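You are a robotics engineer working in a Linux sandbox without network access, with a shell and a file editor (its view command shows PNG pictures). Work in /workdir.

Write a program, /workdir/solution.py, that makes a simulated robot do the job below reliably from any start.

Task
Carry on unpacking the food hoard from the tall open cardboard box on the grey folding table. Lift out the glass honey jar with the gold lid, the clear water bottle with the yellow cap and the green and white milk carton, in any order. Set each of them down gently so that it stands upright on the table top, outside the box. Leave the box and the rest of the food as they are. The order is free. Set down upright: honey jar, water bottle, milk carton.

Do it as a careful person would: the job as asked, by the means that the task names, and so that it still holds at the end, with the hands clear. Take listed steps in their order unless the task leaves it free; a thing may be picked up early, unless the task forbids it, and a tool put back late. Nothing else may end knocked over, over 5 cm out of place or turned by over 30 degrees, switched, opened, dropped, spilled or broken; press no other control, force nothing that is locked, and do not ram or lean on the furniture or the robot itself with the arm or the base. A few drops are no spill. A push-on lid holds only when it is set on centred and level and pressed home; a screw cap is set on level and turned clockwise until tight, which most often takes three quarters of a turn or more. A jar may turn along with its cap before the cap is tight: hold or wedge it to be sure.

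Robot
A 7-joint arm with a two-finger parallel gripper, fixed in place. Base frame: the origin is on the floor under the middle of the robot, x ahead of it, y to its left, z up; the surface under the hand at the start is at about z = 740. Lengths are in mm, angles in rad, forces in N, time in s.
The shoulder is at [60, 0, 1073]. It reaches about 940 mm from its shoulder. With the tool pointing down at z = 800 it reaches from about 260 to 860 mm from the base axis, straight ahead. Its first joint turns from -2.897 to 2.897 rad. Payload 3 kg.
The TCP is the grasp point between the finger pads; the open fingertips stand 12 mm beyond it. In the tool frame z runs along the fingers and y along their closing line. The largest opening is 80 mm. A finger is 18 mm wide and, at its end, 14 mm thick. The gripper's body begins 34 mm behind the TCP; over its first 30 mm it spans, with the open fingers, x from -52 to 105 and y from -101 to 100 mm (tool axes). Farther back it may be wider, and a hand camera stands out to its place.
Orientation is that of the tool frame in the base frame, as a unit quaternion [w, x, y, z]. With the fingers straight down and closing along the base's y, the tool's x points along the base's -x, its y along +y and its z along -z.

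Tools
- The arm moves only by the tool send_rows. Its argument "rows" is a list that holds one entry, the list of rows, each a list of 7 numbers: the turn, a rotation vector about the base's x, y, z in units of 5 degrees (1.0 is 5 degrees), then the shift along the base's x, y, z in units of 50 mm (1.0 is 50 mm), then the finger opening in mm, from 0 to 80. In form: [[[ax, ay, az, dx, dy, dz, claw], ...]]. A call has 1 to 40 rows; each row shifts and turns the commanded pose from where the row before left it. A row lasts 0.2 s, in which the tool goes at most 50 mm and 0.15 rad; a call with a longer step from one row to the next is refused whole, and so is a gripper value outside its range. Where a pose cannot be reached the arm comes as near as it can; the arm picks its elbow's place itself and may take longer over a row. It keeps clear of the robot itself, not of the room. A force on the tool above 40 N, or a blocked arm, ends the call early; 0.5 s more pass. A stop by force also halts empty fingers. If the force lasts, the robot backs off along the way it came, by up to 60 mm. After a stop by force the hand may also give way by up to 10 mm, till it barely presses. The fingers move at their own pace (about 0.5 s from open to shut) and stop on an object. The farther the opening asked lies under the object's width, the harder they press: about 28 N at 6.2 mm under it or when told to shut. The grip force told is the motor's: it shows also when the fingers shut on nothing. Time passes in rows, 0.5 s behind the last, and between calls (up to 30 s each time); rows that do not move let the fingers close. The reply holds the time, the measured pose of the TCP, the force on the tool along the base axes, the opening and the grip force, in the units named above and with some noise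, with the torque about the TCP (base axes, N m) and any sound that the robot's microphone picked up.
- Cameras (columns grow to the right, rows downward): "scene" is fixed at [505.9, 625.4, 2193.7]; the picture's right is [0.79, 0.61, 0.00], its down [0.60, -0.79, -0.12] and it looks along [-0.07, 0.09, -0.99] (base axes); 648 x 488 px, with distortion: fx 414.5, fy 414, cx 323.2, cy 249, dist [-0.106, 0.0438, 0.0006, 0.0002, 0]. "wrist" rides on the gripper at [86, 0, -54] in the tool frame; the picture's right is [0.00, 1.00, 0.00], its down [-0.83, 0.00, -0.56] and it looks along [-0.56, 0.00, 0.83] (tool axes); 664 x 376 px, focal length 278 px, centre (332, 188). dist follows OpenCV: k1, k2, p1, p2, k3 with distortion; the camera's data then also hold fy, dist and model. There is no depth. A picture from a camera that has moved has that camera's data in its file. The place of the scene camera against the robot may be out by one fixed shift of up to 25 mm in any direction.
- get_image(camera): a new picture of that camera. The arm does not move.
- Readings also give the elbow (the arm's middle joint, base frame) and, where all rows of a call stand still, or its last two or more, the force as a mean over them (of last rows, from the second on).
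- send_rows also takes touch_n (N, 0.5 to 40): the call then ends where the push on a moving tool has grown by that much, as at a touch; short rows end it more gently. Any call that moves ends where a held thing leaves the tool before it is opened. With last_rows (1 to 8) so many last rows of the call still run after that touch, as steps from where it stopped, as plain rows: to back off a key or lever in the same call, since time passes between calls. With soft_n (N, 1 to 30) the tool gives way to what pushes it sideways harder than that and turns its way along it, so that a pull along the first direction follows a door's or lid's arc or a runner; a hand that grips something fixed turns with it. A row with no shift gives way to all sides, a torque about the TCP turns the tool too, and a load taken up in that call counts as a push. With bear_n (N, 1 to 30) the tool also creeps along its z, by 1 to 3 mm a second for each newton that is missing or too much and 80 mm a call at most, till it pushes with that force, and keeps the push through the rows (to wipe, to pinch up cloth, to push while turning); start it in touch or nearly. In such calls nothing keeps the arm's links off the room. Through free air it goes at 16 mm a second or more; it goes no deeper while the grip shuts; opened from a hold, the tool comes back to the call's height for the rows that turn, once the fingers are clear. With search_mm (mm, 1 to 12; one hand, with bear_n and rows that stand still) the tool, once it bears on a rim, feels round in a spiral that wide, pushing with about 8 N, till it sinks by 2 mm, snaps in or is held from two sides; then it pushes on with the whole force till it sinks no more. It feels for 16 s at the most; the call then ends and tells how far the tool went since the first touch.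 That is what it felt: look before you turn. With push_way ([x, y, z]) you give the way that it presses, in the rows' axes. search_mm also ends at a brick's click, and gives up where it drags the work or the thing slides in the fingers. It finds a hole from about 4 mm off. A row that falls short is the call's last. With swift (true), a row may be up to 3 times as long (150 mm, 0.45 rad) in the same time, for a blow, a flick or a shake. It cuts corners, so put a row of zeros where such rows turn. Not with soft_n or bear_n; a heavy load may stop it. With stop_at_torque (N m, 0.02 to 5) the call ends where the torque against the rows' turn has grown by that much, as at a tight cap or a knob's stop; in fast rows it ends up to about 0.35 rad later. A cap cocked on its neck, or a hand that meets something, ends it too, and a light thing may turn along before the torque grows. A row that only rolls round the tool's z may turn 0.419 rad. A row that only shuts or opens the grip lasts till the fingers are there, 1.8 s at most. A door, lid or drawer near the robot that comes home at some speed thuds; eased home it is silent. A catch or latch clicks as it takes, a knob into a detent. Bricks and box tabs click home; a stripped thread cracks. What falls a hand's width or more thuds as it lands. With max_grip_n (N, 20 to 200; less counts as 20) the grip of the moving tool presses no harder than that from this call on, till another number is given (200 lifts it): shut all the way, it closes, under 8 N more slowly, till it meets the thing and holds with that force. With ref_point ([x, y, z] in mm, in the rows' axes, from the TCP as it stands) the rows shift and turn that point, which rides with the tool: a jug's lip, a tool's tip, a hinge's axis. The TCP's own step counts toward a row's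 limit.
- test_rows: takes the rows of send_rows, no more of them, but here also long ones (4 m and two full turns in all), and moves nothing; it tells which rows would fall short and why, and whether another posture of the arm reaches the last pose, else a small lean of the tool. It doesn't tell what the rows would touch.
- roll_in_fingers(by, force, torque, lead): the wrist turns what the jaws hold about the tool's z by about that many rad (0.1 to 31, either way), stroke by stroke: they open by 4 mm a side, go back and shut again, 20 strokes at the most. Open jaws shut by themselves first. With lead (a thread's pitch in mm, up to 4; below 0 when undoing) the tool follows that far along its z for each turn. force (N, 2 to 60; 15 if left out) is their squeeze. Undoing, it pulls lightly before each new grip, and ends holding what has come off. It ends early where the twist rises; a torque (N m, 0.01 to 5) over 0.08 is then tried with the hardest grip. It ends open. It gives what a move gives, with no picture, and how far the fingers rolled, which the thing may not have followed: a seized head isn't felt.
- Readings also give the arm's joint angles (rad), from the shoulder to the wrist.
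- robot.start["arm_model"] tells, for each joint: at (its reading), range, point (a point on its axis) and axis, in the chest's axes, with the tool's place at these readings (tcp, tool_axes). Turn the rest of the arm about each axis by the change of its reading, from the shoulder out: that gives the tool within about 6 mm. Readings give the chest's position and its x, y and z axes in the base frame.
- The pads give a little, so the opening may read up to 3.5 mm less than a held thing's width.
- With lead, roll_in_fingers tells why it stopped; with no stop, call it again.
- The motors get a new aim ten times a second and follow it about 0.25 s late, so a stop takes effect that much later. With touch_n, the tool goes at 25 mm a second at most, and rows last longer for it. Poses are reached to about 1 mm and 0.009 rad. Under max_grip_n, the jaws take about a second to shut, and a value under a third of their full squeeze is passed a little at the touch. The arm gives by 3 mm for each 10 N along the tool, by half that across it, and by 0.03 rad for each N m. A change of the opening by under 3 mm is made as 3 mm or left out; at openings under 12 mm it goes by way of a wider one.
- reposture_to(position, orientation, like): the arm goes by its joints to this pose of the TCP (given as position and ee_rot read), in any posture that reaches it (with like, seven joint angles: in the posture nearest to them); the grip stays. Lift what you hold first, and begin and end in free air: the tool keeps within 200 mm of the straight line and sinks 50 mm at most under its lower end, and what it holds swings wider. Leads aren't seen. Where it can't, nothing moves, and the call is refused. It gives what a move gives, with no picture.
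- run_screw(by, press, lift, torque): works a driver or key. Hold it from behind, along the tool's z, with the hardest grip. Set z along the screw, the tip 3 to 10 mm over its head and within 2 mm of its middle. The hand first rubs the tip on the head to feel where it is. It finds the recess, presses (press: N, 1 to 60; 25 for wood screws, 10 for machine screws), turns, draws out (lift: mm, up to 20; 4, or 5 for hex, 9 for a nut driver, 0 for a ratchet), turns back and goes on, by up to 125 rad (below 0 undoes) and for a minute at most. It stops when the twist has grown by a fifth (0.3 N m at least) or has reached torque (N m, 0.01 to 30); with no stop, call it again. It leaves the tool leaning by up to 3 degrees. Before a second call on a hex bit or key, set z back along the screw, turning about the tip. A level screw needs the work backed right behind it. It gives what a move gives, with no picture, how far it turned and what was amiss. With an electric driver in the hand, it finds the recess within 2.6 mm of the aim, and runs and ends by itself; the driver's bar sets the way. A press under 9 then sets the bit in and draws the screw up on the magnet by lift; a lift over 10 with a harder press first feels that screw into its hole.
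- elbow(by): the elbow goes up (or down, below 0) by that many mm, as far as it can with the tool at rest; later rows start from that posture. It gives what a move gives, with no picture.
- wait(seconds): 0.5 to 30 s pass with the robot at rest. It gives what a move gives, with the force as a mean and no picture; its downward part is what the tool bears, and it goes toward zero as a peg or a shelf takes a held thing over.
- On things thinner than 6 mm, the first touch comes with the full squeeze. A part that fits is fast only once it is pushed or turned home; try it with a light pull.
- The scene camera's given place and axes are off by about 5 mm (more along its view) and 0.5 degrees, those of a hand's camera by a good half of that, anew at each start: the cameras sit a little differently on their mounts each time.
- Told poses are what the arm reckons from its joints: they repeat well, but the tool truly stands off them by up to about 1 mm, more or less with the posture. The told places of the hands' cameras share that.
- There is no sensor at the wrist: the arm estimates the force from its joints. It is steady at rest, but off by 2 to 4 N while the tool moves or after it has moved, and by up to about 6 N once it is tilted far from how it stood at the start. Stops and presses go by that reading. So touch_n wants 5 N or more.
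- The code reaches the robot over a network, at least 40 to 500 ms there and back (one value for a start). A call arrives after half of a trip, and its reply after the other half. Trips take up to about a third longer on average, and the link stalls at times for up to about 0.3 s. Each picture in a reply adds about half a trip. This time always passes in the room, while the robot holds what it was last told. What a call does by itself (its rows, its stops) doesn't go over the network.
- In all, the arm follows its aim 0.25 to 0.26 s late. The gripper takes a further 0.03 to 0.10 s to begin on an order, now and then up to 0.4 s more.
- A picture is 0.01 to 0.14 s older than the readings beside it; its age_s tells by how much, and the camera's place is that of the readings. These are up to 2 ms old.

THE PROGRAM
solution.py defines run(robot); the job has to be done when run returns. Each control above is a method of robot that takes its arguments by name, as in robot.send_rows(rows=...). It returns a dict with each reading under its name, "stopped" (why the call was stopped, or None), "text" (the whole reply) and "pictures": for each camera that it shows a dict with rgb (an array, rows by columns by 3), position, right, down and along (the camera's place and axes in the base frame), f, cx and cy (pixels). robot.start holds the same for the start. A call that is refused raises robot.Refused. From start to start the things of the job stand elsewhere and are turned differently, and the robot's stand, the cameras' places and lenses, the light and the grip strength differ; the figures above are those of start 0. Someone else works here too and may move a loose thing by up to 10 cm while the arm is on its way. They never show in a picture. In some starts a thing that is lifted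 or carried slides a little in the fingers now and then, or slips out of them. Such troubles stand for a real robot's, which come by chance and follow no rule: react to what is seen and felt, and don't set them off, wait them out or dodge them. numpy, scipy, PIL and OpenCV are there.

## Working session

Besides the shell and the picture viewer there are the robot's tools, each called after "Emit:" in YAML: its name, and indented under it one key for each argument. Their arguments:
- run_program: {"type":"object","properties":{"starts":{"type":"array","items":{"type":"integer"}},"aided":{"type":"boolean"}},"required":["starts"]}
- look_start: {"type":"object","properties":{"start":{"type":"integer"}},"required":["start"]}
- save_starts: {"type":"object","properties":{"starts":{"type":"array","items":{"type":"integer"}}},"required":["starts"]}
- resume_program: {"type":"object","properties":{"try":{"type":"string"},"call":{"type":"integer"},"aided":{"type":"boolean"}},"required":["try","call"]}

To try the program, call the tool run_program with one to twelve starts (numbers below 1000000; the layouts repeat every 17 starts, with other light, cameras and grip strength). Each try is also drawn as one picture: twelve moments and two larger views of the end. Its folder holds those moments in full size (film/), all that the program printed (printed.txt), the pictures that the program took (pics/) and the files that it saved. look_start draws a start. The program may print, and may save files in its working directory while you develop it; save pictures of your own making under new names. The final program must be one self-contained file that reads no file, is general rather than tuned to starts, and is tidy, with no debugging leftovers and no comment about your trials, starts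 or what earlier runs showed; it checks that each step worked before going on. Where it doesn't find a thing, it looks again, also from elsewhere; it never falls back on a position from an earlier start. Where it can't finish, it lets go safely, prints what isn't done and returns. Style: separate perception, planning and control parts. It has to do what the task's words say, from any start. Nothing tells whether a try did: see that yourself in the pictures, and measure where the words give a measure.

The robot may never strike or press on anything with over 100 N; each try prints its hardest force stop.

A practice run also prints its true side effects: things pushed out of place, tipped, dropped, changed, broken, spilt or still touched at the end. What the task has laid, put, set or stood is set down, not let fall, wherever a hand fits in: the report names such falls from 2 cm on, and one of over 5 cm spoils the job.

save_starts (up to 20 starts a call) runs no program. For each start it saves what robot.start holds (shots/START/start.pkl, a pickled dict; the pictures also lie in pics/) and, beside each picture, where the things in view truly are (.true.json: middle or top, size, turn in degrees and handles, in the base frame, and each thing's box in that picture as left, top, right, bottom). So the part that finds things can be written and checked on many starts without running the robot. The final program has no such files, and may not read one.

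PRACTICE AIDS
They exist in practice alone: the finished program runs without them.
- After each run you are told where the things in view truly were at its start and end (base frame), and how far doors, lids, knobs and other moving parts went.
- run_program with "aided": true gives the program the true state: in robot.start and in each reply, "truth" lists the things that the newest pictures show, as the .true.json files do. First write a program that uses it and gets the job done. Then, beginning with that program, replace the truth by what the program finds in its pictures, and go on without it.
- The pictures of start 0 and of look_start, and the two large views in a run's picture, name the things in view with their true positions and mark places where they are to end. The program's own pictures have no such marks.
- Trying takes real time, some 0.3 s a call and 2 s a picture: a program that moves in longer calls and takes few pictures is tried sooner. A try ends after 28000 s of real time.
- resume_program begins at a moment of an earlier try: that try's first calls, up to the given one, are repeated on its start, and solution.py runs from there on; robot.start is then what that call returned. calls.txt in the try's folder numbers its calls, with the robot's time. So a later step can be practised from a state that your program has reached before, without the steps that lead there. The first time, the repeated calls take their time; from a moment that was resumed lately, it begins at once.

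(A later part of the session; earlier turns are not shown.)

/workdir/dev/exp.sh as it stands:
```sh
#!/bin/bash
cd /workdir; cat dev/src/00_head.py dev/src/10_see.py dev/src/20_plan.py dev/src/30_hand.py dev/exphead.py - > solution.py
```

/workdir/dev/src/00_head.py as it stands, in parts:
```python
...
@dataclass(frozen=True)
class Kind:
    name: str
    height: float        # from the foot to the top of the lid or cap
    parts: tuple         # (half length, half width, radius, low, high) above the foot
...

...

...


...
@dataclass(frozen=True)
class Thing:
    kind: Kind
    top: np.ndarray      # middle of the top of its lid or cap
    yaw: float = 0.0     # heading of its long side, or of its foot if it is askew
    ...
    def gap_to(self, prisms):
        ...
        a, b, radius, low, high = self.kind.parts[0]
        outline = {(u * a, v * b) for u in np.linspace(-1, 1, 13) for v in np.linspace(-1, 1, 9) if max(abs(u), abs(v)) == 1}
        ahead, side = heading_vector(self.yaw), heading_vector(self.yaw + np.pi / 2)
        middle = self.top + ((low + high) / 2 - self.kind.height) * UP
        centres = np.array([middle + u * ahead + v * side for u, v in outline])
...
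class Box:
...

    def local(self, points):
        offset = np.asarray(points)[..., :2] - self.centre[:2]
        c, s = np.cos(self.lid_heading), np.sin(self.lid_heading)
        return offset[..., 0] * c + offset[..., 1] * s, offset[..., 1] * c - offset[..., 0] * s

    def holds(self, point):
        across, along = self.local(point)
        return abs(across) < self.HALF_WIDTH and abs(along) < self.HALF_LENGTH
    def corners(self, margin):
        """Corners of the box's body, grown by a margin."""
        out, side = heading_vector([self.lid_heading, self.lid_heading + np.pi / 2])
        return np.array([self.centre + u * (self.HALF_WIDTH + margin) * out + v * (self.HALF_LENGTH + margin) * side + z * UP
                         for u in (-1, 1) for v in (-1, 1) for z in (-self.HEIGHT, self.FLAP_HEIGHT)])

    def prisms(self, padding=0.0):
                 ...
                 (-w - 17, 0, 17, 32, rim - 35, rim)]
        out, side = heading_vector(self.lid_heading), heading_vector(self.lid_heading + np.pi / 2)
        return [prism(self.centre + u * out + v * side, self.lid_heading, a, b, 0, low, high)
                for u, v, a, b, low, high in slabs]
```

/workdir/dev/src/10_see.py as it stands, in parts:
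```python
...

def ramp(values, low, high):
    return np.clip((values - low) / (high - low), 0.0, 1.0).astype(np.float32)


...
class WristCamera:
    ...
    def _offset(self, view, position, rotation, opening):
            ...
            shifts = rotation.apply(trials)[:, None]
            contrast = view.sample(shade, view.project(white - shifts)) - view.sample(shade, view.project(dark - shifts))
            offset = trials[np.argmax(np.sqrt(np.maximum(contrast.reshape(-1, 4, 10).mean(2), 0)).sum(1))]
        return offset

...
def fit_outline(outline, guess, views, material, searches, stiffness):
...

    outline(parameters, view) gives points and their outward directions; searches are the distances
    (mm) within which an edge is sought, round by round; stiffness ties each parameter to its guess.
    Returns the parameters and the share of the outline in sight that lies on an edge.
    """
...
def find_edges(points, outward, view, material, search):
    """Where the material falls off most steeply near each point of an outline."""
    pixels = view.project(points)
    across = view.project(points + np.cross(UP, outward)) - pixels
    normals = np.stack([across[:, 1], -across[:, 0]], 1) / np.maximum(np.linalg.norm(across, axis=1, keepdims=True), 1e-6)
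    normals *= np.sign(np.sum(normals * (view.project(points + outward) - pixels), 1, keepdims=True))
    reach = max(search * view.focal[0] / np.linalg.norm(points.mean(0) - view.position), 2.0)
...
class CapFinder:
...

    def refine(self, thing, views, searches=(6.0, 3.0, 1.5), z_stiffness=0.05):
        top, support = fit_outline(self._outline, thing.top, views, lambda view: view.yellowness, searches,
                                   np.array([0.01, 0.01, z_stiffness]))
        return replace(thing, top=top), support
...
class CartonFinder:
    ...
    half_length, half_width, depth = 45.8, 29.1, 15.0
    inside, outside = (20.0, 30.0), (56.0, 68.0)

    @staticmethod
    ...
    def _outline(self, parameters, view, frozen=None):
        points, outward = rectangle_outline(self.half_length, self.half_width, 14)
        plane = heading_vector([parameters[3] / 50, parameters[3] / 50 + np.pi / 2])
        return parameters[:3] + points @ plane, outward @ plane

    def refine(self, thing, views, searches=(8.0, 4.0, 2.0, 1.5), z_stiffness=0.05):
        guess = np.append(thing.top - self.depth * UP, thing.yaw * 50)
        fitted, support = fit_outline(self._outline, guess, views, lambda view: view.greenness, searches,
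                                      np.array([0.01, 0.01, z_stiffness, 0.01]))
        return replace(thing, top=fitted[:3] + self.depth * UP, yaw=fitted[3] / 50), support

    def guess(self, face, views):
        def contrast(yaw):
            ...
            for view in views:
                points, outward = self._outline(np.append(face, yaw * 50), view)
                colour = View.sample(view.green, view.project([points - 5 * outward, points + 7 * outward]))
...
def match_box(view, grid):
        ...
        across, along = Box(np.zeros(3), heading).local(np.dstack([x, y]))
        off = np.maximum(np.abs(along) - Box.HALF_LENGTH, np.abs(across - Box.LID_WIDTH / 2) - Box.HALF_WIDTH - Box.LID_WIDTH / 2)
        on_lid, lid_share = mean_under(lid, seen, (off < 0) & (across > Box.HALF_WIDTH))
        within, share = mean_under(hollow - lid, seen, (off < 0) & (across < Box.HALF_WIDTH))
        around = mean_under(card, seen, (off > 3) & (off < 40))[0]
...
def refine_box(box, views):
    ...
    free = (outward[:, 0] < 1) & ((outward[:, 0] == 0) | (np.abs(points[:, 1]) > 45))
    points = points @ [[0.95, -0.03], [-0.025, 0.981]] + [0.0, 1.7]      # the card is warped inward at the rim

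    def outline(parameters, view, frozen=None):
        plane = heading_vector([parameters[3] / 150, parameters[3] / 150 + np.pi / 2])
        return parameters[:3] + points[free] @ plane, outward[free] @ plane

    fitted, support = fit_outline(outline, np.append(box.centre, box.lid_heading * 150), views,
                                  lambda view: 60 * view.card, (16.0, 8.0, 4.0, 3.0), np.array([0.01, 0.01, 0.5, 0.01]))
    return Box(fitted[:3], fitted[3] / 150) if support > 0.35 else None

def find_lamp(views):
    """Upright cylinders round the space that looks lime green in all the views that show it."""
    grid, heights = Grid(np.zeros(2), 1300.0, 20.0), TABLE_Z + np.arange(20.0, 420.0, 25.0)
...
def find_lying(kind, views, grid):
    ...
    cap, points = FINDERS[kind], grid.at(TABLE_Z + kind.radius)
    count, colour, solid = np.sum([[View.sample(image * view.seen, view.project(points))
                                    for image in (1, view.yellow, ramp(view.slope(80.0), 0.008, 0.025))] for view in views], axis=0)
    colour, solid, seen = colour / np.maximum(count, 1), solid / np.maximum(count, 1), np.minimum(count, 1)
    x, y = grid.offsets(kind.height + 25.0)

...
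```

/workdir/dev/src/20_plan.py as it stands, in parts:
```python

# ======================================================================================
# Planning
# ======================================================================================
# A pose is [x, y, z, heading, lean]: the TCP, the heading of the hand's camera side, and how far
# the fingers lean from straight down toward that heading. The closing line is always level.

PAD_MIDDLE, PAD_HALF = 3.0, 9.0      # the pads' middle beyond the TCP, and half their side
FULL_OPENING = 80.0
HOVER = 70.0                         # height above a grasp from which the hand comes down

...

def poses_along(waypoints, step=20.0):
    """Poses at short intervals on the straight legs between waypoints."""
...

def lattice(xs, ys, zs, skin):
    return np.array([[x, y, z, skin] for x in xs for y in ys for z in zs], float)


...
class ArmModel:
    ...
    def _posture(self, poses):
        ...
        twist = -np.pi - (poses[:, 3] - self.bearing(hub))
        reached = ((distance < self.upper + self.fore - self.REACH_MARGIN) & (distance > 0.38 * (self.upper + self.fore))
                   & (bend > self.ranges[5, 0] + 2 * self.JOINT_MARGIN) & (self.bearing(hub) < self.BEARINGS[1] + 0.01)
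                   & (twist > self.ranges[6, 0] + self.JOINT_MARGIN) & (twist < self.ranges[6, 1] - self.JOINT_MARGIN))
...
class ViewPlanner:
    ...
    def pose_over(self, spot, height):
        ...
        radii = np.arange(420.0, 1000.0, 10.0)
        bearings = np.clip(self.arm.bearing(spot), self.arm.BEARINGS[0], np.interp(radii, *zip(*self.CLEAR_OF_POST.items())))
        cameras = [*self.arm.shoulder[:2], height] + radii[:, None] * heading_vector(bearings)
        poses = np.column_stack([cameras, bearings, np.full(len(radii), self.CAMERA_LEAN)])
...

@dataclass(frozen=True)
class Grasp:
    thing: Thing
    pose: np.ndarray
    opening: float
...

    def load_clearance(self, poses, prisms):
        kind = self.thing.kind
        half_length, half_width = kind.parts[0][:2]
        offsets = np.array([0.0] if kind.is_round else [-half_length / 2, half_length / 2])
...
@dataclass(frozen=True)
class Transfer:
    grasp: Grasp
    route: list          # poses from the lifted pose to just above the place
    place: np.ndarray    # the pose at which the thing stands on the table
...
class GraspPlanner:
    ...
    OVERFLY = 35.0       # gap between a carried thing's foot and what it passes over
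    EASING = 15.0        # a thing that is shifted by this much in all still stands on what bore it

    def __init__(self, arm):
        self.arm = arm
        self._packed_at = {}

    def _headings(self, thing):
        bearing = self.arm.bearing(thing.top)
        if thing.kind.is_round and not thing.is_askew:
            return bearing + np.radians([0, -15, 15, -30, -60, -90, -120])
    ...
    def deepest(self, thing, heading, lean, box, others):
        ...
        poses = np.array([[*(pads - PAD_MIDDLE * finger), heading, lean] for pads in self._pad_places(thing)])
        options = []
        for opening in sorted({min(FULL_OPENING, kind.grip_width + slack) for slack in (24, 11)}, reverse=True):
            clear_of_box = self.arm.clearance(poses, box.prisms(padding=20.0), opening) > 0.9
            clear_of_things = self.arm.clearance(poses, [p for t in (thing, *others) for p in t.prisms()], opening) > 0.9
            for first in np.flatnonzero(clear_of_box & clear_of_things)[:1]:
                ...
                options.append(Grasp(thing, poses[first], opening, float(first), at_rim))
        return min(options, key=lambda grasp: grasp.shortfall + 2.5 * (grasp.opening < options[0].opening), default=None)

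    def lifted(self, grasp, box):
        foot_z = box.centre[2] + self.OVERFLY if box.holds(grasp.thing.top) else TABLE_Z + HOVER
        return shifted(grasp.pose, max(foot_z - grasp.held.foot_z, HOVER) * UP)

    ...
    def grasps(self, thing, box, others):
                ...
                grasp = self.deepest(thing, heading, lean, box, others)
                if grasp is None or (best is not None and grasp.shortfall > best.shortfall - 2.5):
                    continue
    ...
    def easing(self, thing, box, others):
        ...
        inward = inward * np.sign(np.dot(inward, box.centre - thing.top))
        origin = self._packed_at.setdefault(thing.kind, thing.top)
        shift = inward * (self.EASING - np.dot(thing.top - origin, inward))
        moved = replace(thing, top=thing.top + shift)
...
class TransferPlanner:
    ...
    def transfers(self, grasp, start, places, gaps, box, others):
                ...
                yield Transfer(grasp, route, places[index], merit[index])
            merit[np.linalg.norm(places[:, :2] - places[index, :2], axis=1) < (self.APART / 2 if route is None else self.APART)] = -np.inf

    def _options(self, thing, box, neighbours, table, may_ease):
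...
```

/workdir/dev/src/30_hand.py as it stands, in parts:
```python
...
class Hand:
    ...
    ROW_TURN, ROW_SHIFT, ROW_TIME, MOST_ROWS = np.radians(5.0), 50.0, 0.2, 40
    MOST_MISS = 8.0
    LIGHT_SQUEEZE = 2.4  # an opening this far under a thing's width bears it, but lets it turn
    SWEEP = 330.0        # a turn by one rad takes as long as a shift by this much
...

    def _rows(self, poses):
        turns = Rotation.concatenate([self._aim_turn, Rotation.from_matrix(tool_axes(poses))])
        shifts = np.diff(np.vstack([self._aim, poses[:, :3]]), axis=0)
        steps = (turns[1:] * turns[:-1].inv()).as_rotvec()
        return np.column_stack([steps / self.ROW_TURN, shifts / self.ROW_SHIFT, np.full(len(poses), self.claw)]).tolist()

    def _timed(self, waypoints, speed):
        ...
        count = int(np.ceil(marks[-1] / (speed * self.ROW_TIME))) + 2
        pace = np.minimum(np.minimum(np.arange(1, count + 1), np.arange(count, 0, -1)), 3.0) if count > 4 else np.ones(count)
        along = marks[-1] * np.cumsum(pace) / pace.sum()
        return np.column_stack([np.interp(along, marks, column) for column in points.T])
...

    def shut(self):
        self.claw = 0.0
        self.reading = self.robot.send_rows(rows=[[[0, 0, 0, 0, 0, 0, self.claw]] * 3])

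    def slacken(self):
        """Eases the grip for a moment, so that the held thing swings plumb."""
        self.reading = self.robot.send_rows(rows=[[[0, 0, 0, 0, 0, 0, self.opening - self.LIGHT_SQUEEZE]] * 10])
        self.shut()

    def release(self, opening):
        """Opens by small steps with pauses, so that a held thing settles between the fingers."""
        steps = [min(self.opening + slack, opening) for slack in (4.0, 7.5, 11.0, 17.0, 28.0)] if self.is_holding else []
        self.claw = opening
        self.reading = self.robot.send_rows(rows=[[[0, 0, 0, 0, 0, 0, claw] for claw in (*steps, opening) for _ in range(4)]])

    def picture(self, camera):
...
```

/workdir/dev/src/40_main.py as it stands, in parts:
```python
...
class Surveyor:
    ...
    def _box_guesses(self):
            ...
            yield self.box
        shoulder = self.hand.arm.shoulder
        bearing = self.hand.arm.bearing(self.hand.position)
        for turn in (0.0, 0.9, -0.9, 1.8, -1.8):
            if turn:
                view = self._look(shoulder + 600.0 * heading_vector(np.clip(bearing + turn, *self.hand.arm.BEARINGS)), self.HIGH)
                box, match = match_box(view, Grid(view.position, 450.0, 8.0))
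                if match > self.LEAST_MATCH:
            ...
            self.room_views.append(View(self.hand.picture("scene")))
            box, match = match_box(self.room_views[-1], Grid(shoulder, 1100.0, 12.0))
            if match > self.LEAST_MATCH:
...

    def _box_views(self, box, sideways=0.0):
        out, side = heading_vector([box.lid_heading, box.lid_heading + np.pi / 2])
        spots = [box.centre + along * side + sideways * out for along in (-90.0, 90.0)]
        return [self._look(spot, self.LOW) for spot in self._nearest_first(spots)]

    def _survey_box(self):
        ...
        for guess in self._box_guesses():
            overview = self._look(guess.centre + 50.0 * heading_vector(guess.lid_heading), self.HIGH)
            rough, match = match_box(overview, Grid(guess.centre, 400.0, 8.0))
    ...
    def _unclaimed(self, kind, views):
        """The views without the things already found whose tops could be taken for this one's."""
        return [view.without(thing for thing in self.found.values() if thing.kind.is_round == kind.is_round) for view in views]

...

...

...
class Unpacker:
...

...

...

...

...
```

```bash
cd /workdir; cp -r dev/src /tmp/src_before_tidy; python - <<'E'
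from dev.sub import sub
sub('dev/src/00_head.py',[
('''        outline = {(u * a, v * b) for u in np.linspace(-1, 1, 13) for v in np.linspace(-1, 1, 9) if max(abs(u), abs(v)) == 1}
''','''        outline = {(u * a, v * b) for u in np.linspace(-1, 1, 13) for v in np.linspace(-1, 1, 9)
                   if max(abs(u), abs(v)) == 1}
'''),
('''    def local(self, points):
        offset''','''    def local(self, points):
        """How far points are from the box's middle: across it, toward the lid, and along it."""
        offset'''),
('''    def holds(self, point):
        across''','''    def point(self, across, along):
        """The point at the height of the rim that lies this far across and along the box."""
        return self.centre + [across, along] @ heading_vector([self.lid_heading, self.lid_heading + np.pi / 2])

    def holds(self, point):
        across'''),
('''        out, side = heading_vector([self.lid_heading, self.lid_heading + np.pi / 2])
        return np.array([self.centre + u * (self.HALF_WIDTH + margin) * out + v * (self.HALF_LENGTH + margin) * side + z * UP
''','''        return np.array([self.point(u * (self.HALF_WIDTH + margin), v * (self.HALF_LENGTH + margin)) + z * UP
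'''),
('''        out, side = heading_vector(self.lid_heading), heading_vector(self.lid_heading + np.pi / 2)
        return [prism(self.centre + u * out + v * side, self.lid_heading, a, b, 0, low, high)
                for u, v, a, b, low, high in slabs]''','''        return [prism(self.point(u, v), self.lid_heading, a, b, 0, low, high) for u, v, a, b, low, high in slabs]'''),
('''class Kind:
    name: str''','''class Kind:
    """The shape of one of the three things, and where it is held."""
    name: str'''),
('''class Thing:
    kind: Kind''','''class Thing:
    """A thing of the job at its place."""
    kind: Kind'''),
])
sub('dev/src/10_see.py',[
('''            contrast = view.sample(shade, view.project(white - shifts)) - view.sample(shade, view.project(dark - shifts))
            offset = trials[np.argmax(np.sqrt(np.maximum(contrast.reshape(-1, 4, 10).mean(2), 0)).sum(1))]
''','''            on_white, on_dark = [view.sample(shade, view.project(points - shifts)) for points in (white, dark)]
            contrast = (on_white - on_dark).reshape(-1, 4, 10).mean(2)
            offset = trials[np.argmax(np.sqrt(np.maximum(contrast, 0)).sum(1))]
'''),
('''    normals = np.stack([across[:, 1], -across[:, 0]], 1) / np.maximum(np.linalg.norm(across, axis=1, keepdims=True), 1e-6)
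''','''    normals = across[:, ::-1] * [1, -1] / np.maximum(np.linalg.norm(across, axis=1, keepdims=True), 1e-6)
'''),
('''        off = np.maximum(np.abs(along) - Box.HALF_LENGTH, np.abs(across - Box.LID_WIDTH / 2) - Box.HALF_WIDTH - Box.LID_WIDTH / 2)
''','''        off = np.maximum(np.abs(along) - Box.HALF_LENGTH,
                         np.abs(across - Box.LID_WIDTH / 2) - Box.HALF_WIDTH - Box.LID_WIDTH / 2)
'''),
('''    count, colour, solid = np.sum([[View.sample(image * view.seen, view.project(points))
                                    for image in (1, view.yellow, ramp(view.slope(80.0), 0.008, 0.025))] for view in views], axis=0)
''','''    count, colour, solid = np.sum([[View.sample(image * view.seen, view.project(points))
                                    for image in (1, view.yellow, ramp(view.slope(80.0), 0.008, 0.025))]
                                   for view in views], axis=0)
'''),
('''def ramp(values, low, high):
    return''','''def ramp(values, low, high):
    """Zero up to the first bound, one from the second on, and straight in between."""
    return'''),
('''    """Where the material falls off most steeply near each point of an outline."""
''','''    """Where the material falls off most steeply near each point of an outline.

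    Returns the points that have such an edge, its pixels and normals, and how many points are in sight.
    """
'''),
('''    def refine(self, thing, views, searches=(6.0, 3.0, 1.5), z_stiffness=0.05):
''','''    def refine(self, thing, views, searches=(6.0, 3.0, 1.5), z_stiffness=0.05):
        """The thing as its edges show it, and the share of its outline that they bear out."""
'''),
('''    def refine(self, thing, views, searches=(8.0, 4.0, 2.0, 1.5), z_stiffness=0.05):
        guess = np.append(thing.top - self.depth * UP, thing.yaw * 50)
''','''    def refine(self, thing, views, searches=(8.0, 4.0, 2.0, 1.5), z_stiffness=0.05):
        """The thing as its edges show it, and the share of its outline that they bear out."""
        guess = np.append(thing.top - self.depth * UP, thing.yaw * self.lever)
'''),
('''    inside, outside = (20.0, 30.0), (56.0, 68.0)
''','''    inside, outside = (20.0, 30.0), (56.0, 68.0)      # rings that lie on the face and off it
    lever = 50.0                                      # the turn is fitted as an arc of this radius
'''),
('''        plane = heading_vector([parameters[3] / 50, parameters[3] / 50 + np.pi / 2])
''','''        plane = heading_vector(parameters[3] / self.lever + np.array([0, np.pi / 2]))
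'''),
("yaw=fitted[3] / 50), support","yaw=fitted[3] / self.lever), support"),
("np.append(face, yaw * 50)","np.append(face, yaw * self.lever)"),
('''        plane = heading_vector([parameters[3] / 150, parameters[3] / 150 + np.pi / 2])
''','''        plane = heading_vector(parameters[3] / lever + np.array([0, np.pi / 2]))
'''),
('''      # the card is warped inward at the rim
''','''      # the card is warped inward at the rim
    lever = 150.0                                                        # the turn is fitted as an arc of this radius
'''),
('''    fitted, support = fit_outline(outline, np.append(box.centre, box.lid_heading * 150), views,
                                  lambda view: 60 * view.card, (16.0, 8.0, 4.0, 3.0), np.array([0.01, 0.01, 0.5, 0.01]))
    return Box(fitted[:3], fitted[3] / 150) if''','''    fitted, support = fit_outline(outline, np.append(box.centre, box.lid_heading * lever), views,
                                  lambda view: 60 * view.card, (16.0, 8.0, 4.0, 3.0), np.array([0.01, 0.01, 0.5, 0.01]))
    return Box(fitted[:3], fitted[3] / lever) if'''),
('''    """Upright cylinders round the space that looks lime green in all the views that show it."""''',
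 '''    """The desk lamp, as upright cylinders round the space that looks lime green in all the views that show it."""'''),
('''    outline(parameters, view) gives points and their outward directions; searches are the distances
    (mm) within which an edge is sought, round by round; stiffness ties each parameter to its guess.
''','''    outline(parameters, view, frozen) gives points and their outward directions, with the parts that face
    the camera chosen as for the frozen parameters; searches are the distances (mm) within which an edge
    is sought, round by round; stiffness ties each parameter to its guess.
'''),
])
sub('dev/src/20_plan.py',[
('''        reached = ((distance < self.upper + self.fore - self.REACH_MARGIN) & (distance > 0.38 * (self.upper + self.fore))
''','''        length = self.upper + self.fore
        reached = ((distance < length - self.REACH_MARGIN) & (distance > 0.38 * length)
'''),
('''        bearings = np.clip(self.arm.bearing(spot), self.arm.BEARINGS[0], np.interp(radii, *zip(*self.CLEAR_OF_POST.items())))
''','''        last_bearings = np.interp(radii, *zip(*self.CLEAR_OF_POST.items()))
        bearings = np.clip(self.arm.bearing(spot), self.arm.BEARINGS[0], last_bearings)
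'''),
('''        options = []
        for opening''','''        things, options = [part for each in (thing, *others) for part in each.prisms()], []
        for opening'''),
('''[p for t in (thing, *others) for p in t.prisms()], opening) > 0.9''','''things, opening) > 0.9'''),
('''        return min(options, key=lambda grasp: grasp.shortfall + 2.5 * (grasp.opening < options[0].opening), default=None)
''','''        return min(options, default=None,
                   key=lambda grasp: grasp.shortfall + self.WORTH_IT * (grasp.opening < options[0].opening))
'''),
('''grasp.shortfall > best.shortfall - 2.5)''','''grasp.shortfall > best.shortfall - self.WORTH_IT)'''),
('''    EASING = 15.0        # a thing that is shifted by this much in all still stands on what bore it
''','''    EASING = 15.0        # a thing that is shifted by this much in all still stands on what bore it
    WORTH_IT = 2.5       # the depth to be gained for which a narrower opening or another heading is taken
'''),
('''        self._packed_at = {}
''','''        self._packed_at = {}     # for each kind, its first place across and along the box
'''),
('''        origin = self._packed_at.setdefault(thing.kind, thing.top)
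''','''        origin = box.point(*self._packed_at.setdefault(thing.kind, box.local(thing.top)))
'''),
('''            merit[np.linalg.norm(places[:, :2] - places[index, :2], axis=1) < (self.APART / 2 if route is None else self.APART)] = -np.inf
''','''            spent = self.APART / 2 if route is None else self.APART
            merit[np.linalg.norm(places[:, :2] - places[index, :2], axis=1) < spent] = -np.inf
'''),
('''class Grasp:
    thing: Thing''','''class Grasp:
    """Where the fingers shut on a thing, and how wide they are on the way there."""
    thing: Thing'''),
('''class Transfer:
    grasp: Grasp''','''class Transfer:
    """All that it takes to get one thing to its place on the table."""
    grasp: Grasp'''),
('''    def load_clearance(self, poses, prisms):
''','''    def load_clearance(self, poses, prisms):
        """Clearance of the held thing at each pose."""
'''),
('''    def lifted(self, grasp, box):
''','''    def lifted(self, grasp, box):
        """The pose straight over a grasp at which the thing is clear of the box."""
'''),
('''    def _headings(self, thing):
''','''    def _headings(self, thing):
        """Headings with which the fingers can shut on the thing, the handiest first."""
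'''),
('''def lattice(xs, ys, zs, skin):
    return np.array([[x, y, z, skin] for x in xs for y in ys for z in zs], float)
''','''def lattice(xs, ys, zs, radius):
    """Balls (x, y, z, radius) on a lattice."""
    return np.array([[x, y, z, radius] for x in xs for y in ys for z in zs], float)
'''),
])
sub('dev/src/30_hand.py',[
('''        return np.column_stack([steps / self.ROW_TURN, shifts / self.ROW_SHIFT, np.full(len(poses), self.claw)]).tolist()
''','''        claws = np.full(len(poses), self.claw)
        return np.column_stack([steps / self.ROW_TURN, shifts / self.ROW_SHIFT, claws]).tolist()
'''),
('''        pace = np.minimum(np.minimum(np.arange(1, count + 1), np.arange(count, 0, -1)), 3.0) if count > 4 else np.ones(count)
''','''        pace = np.minimum(np.minimum(np.arange(1, count + 1), np.arange(count, 0, -1)), 3.0 if count > 4 else 1.0)
'''),
('''    def shut(self):
        self.claw = 0.0
        self.reading = self.robot.send_rows(rows=[[[0, 0, 0, 0, 0, 0, self.claw]] * 3])
''','''    def _work_fingers(self, openings):
        """Commands one opening a row, with the hand at rest."""
        self.claw = openings[-1]
        self.reading = self.robot.send_rows(rows=[[[0, 0, 0, 0, 0, 0, opening] for opening in openings]])

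    def shut(self):
        self._work_fingers([0.0] * 3)
'''),
('''        self.reading = self.robot.send_rows(rows=[[[0, 0, 0, 0, 0, 0, self.opening - self.LIGHT_SQUEEZE]] * 10])
''','''        self._work_fingers([self.opening - self.LIGHT_SQUEEZE] * 10)
'''),
('''        steps = [min(self.opening + slack, opening) for slack in (4.0, 7.5, 11.0, 17.0, 28.0)] if self.is_holding else []
        self.claw = opening
        self.reading = self.robot.send_rows(rows=[[[0, 0, 0, 0, 0, 0, claw] for claw in (*steps, opening) for _ in range(4)]])
''','''        slacks = (4.0, 7.5, 11.0, 17.0, 28.0) if self.is_holding else ()
        steps = [min(self.opening + slack, opening) for slack in slacks] + [opening]
        self._work_fingers([step for step in steps for _ in range(4)])
'''),
('''    def _rows(self, poses):
''','''    def _rows(self, poses):
        """The rows that lead from the commanded pose through the poses."""
'''),
('''    MOST_MISS = 8.0
''','''    MOST_MISS = 8.0      # a move that ends farther than this from its goal has fallen short
'''),
])
sub('dev/src/40_main.py',[
('''
@dataclass(frozen=True)
class Scene:
''','''
# ======================================================================================
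# The job: looking round, and moving the things one by one
# ======================================================================================

@dataclass(frozen=True)
class Scene:
    """What one survey has shown."""
'''),
('''        shoulder = self.hand.arm.shoulder
        bearing = self.hand.arm.bearing(self.hand.position)
''','''        arm = self.hand.arm
        bearing = arm.bearing(self.hand.position)
'''),
('''                view = self._look(shoulder + 600.0 * heading_vector(np.clip(bearing + turn, *self.hand.arm.BEARINGS)), self.HIGH)
''','''                spot = arm.shoulder + 600.0 * heading_vector(np.clip(bearing + turn, *arm.BEARINGS))
                view = self._look(spot, self.HIGH)
'''),
("Grid(shoulder, 1100.0, 12.0)","Grid(arm.shoulder, 1100.0, 12.0)"),
('''    def _box_views(self, box, sideways=0.0):
        out, side = heading_vector([box.lid_heading, box.lid_heading + np.pi / 2])
        spots = [box.centre + along * side + sideways * out for along in (-90.0, 90.0)]
''','''    def _box_views(self, box, across=0.0):
        """Close views from over both ends of the box."""
        spots = [box.point(across, along) for along in (-90.0, 90.0)]
'''),
("self._look(guess.centre + 50.0 * heading_vector(guess.lid_heading), self.HIGH)","self._look(guess.point(50.0, 0.0), self.HIGH)"),
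('''        return [view.without(thing for thing in self.found.values() if thing.kind.is_round == kind.is_round) for view in views]
''','''        alike = [thing for thing in self.found.values() if thing.kind.is_round == kind.is_round]
        return [view.without(alike) for view in views]
'''),
('''    def _in_box(self, kind, views):
''','''    def _in_box(self, kind, views):
        """The thing, if it is in the box; a round one that has fallen and is far off its seat leans."""
'''),
('''    def _on_table(self, kind, views, grid):
''','''    def _in_box_from_aside(self, kind):
        return self._in_box(kind, self._box_views(self.box, -50.0) + self._box_views(self.box, 50.0))

    def _on_table(self, kind, views, grid):
        """The thing, if it stands or lies on the table within a grid."""
'''),
('''                thing = self._on_table(kind, self._table_views([middle - aside, middle + aside], self.LOW), Grid(middle, 330.0, 3.0))
''','''                close_views = self._table_views([middle - aside, middle + aside], self.LOW)
                thing = self._on_table(kind, close_views, Grid(middle, 330.0, 3.0))
'''),
('''                       lambda kind: self._in_box(kind, self._box_views(self.box, -50.0) + self._box_views(self.box, 50.0))):
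''','''                       self._in_box_from_aside):
'''),
('''        self.done = self.set_down & {thing.kind for thing in scene.things if not (thing.lies or scene.box.holds(thing.top))}
''','''        upright = {thing.kind for thing in scene.things if not (thing.lies or scene.box.holds(thing.top))}
        self.done = self.set_down & upright
'''),
('''        may_ease = self.easings < self.MOST_EASINGS
        return next(iter(self.planner.sequence(waiting, scene.box, fixed, scene.table, may_ease)), None) if waiting else None
''','''        if not waiting:
            return None
        steps = self.planner.sequence(waiting, scene.box, fixed, scene.table, self.easings < self.MOST_EASINGS)
        return steps[0] if steps else None
'''),
('''        self.hand.move(shifted(self.hand.pose, (grasp.pose[2] - self.hand.pose[2]) * UP), speed=10, touch=self.TABLE_TOUCH)
''','''        self.hand.move(at_height(self.hand.pose, grasp.pose[2]), speed=10, touch=self.TABLE_TOUCH)
'''),
('''            self.hand.move(shifted(grasp.pose, (self.hand.pose[2] - grasp.pose[2]) * UP), speed=100)
''','''            self.hand.move(at_height(grasp.pose, self.hand.pose[2]), speed=100)
'''),
('''            place = np.array([*option.place[:2], TABLE_Z + grasp.hang, *option.place[3:]])
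''','''            place = at_height(option.place, TABLE_Z + grasp.hang)
'''),
('''            self._lower(np.array([*self.hand.pose[:2], TABLE_Z + 70.0, *self.hand.pose[3:]]))
''','''            self._lower(at_height(self.hand.pose, TABLE_Z + 70.0))
'''),
('''            yield from itertools.islice(self.planner.transfers(grasp, start, places[apart], gaps[apart], scene.box, others), 2)
''','''            yield from self.planner.transfers(grasp, start, places[apart], gaps[apart], scene.box, others)
'''),
("        for option in transfers():\n","        for option in itertools.islice(transfers(), 3):\n"),
('''    def _handle(self, transfer, scene):
''','''    def _handle(self, transfer, scene):
        """Makes a transfer, or only the easing that comes before it; ends with the fingers open and clear."""
'''),
('''    def _lift(self, grasp, lifted):
''','''    def _lift(self, grasp, lifted):
        """Takes the thing straight up, at first feeling whether it is free; returns whether it hangs there."""
'''),
('''    def report(self):
''','''    def report(self):
        """Says what is done and what is not."""
'''),
])
sub('dev/src/20_plan.py',[
('''def poses_along(''','''def at_height(pose, z):
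    return shifted(pose, (z - pose[2]) * UP)


def poses_along('''),
])
E
dev/build.sh; awk 'length>120{print FILENAME":"FNR": "$0}' dev/src/*.py; grep -n "lamp" -i dev/src/*.py; sed -n 1,12p dev/src/40_main.py; tail -5 dev/src/30_hand.py | cat -A | tail -4
```

```text
1575 solution.py
dev/src/10_see.py:350:def find_lamp(views):
dev/src/10_see.py:351:    """The desk lamp, as upright cylinders round the space that looks lime green in all the views that show it."""
dev/src/40_main.py:124:        side_spot = self.viewpoints.side_spot(find_lamp(views + self.room_views[:1]), self.box)
dev/src/40_main.py:195:        return Scene(self.box, self.table, things, find_lamp(table_views + self.room_views[:1]))


# ======================================================================================
# The job: looking round, and moving the things one by one
# ======================================================================================

@dataclass(frozen=True)
class Scene:
    """What one survey has shown."""
    box: Box
    table: TableMap
    things: list         # the things of the job that are in sight, in the box or on the table
        self._work_fingers([step for step in steps for _ in range(4)])$
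$
    def picture(self, camera):$
        return self.robot.get_image(camera=camera)["pictures"][camera]$
```

```bash
cd /workdir; cat shots/{0,1,2,3,10}/pics/*.true.json 2>/dev/null | grep -o '"name": "[^"]*"' | sort | uniq -c; ls shots/0 shots/0/pics
```

```text
      4 "name": "can of kidney beans"
      6 "name": "cardboard box lid"
     10 "name": "folding table"
     10 "name": "honey jar"
     18 "name": "lid"
      4 "name": "locking tab"
      4 "name": "locking tongue"
     10 "name": "long life milk carton"
      6 "name": "tuck flap"
     10 "name": "water bottle"
shots/0:
pics
start.pkl

shots/0/pics:
000_scene.json
000_scene.png
000_scene.true.json
000_wrist.json
000_wrist.png
000_wrist.true.json
```

View /workdir/runs/034_start301/film.png

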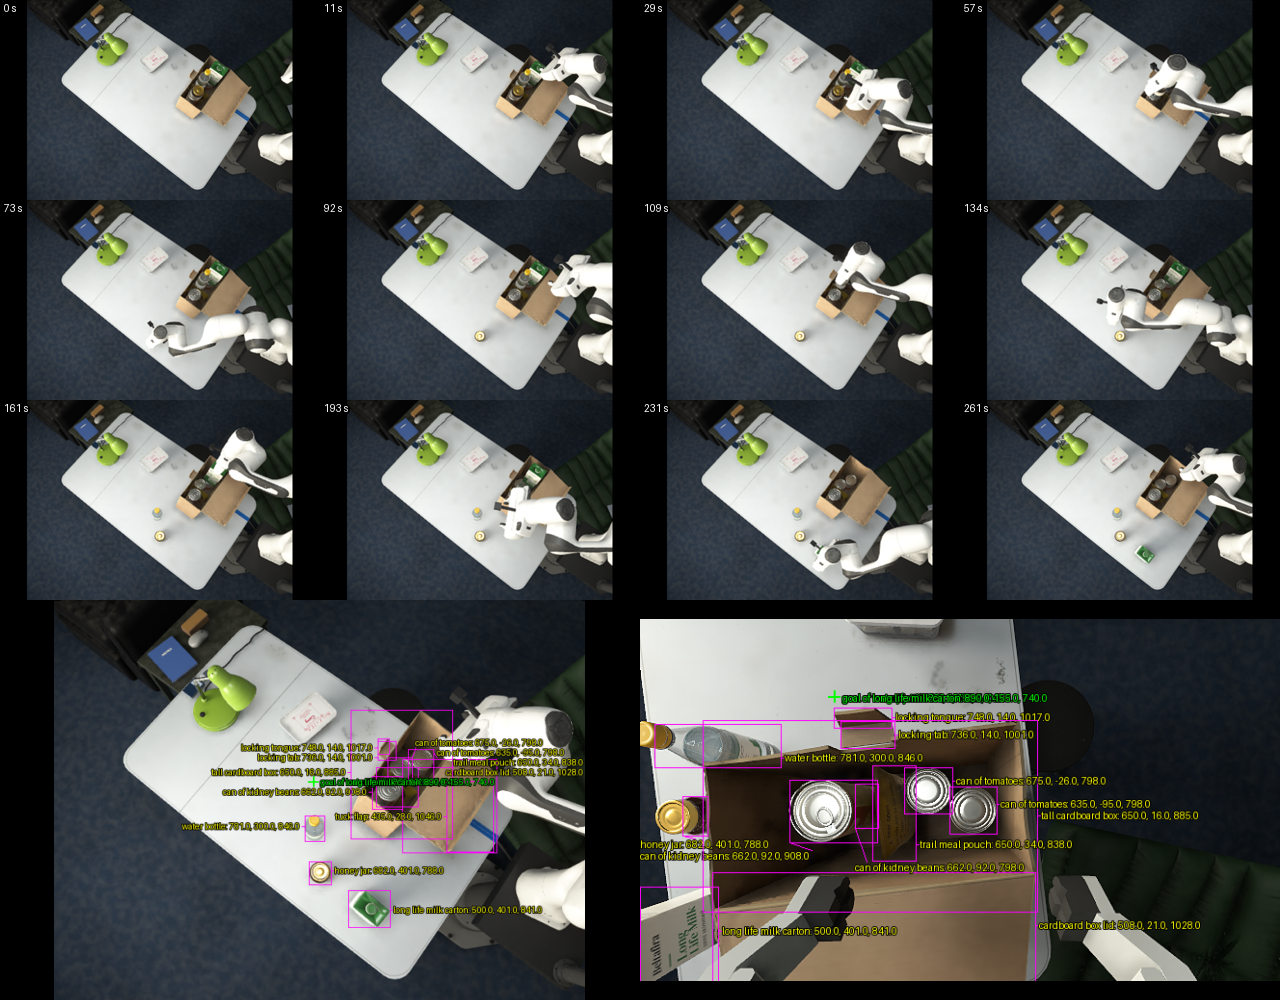

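```bash
cd /workdir; cat dev/build.sh; wc -l solution.py dev/src/*.py; python -m pyflakes solution.py 2>/dev/null; python -c "import ast;ast.parse(open('solution.py').read());print('ok')"
```

```text
#!/bin/bash
cd /workdir
cat dev/src/*.py > solution.py
[ "$1" = dev ] && cat dev/devtail.py >> solution.py
python -m py_compile solution.py && python -m pyflakes solution.py 2>/dev/null; wc -l solution.py; rm -rf __pycache__
  1575 solution.py
   171 dev/src/00_head.py
   438 dev/src/10_see.py
   473 dev/src/20_plan.py
   133 dev/src/30_hand.py
   360 dev/src/40_main.py
  3150 total
ok
```

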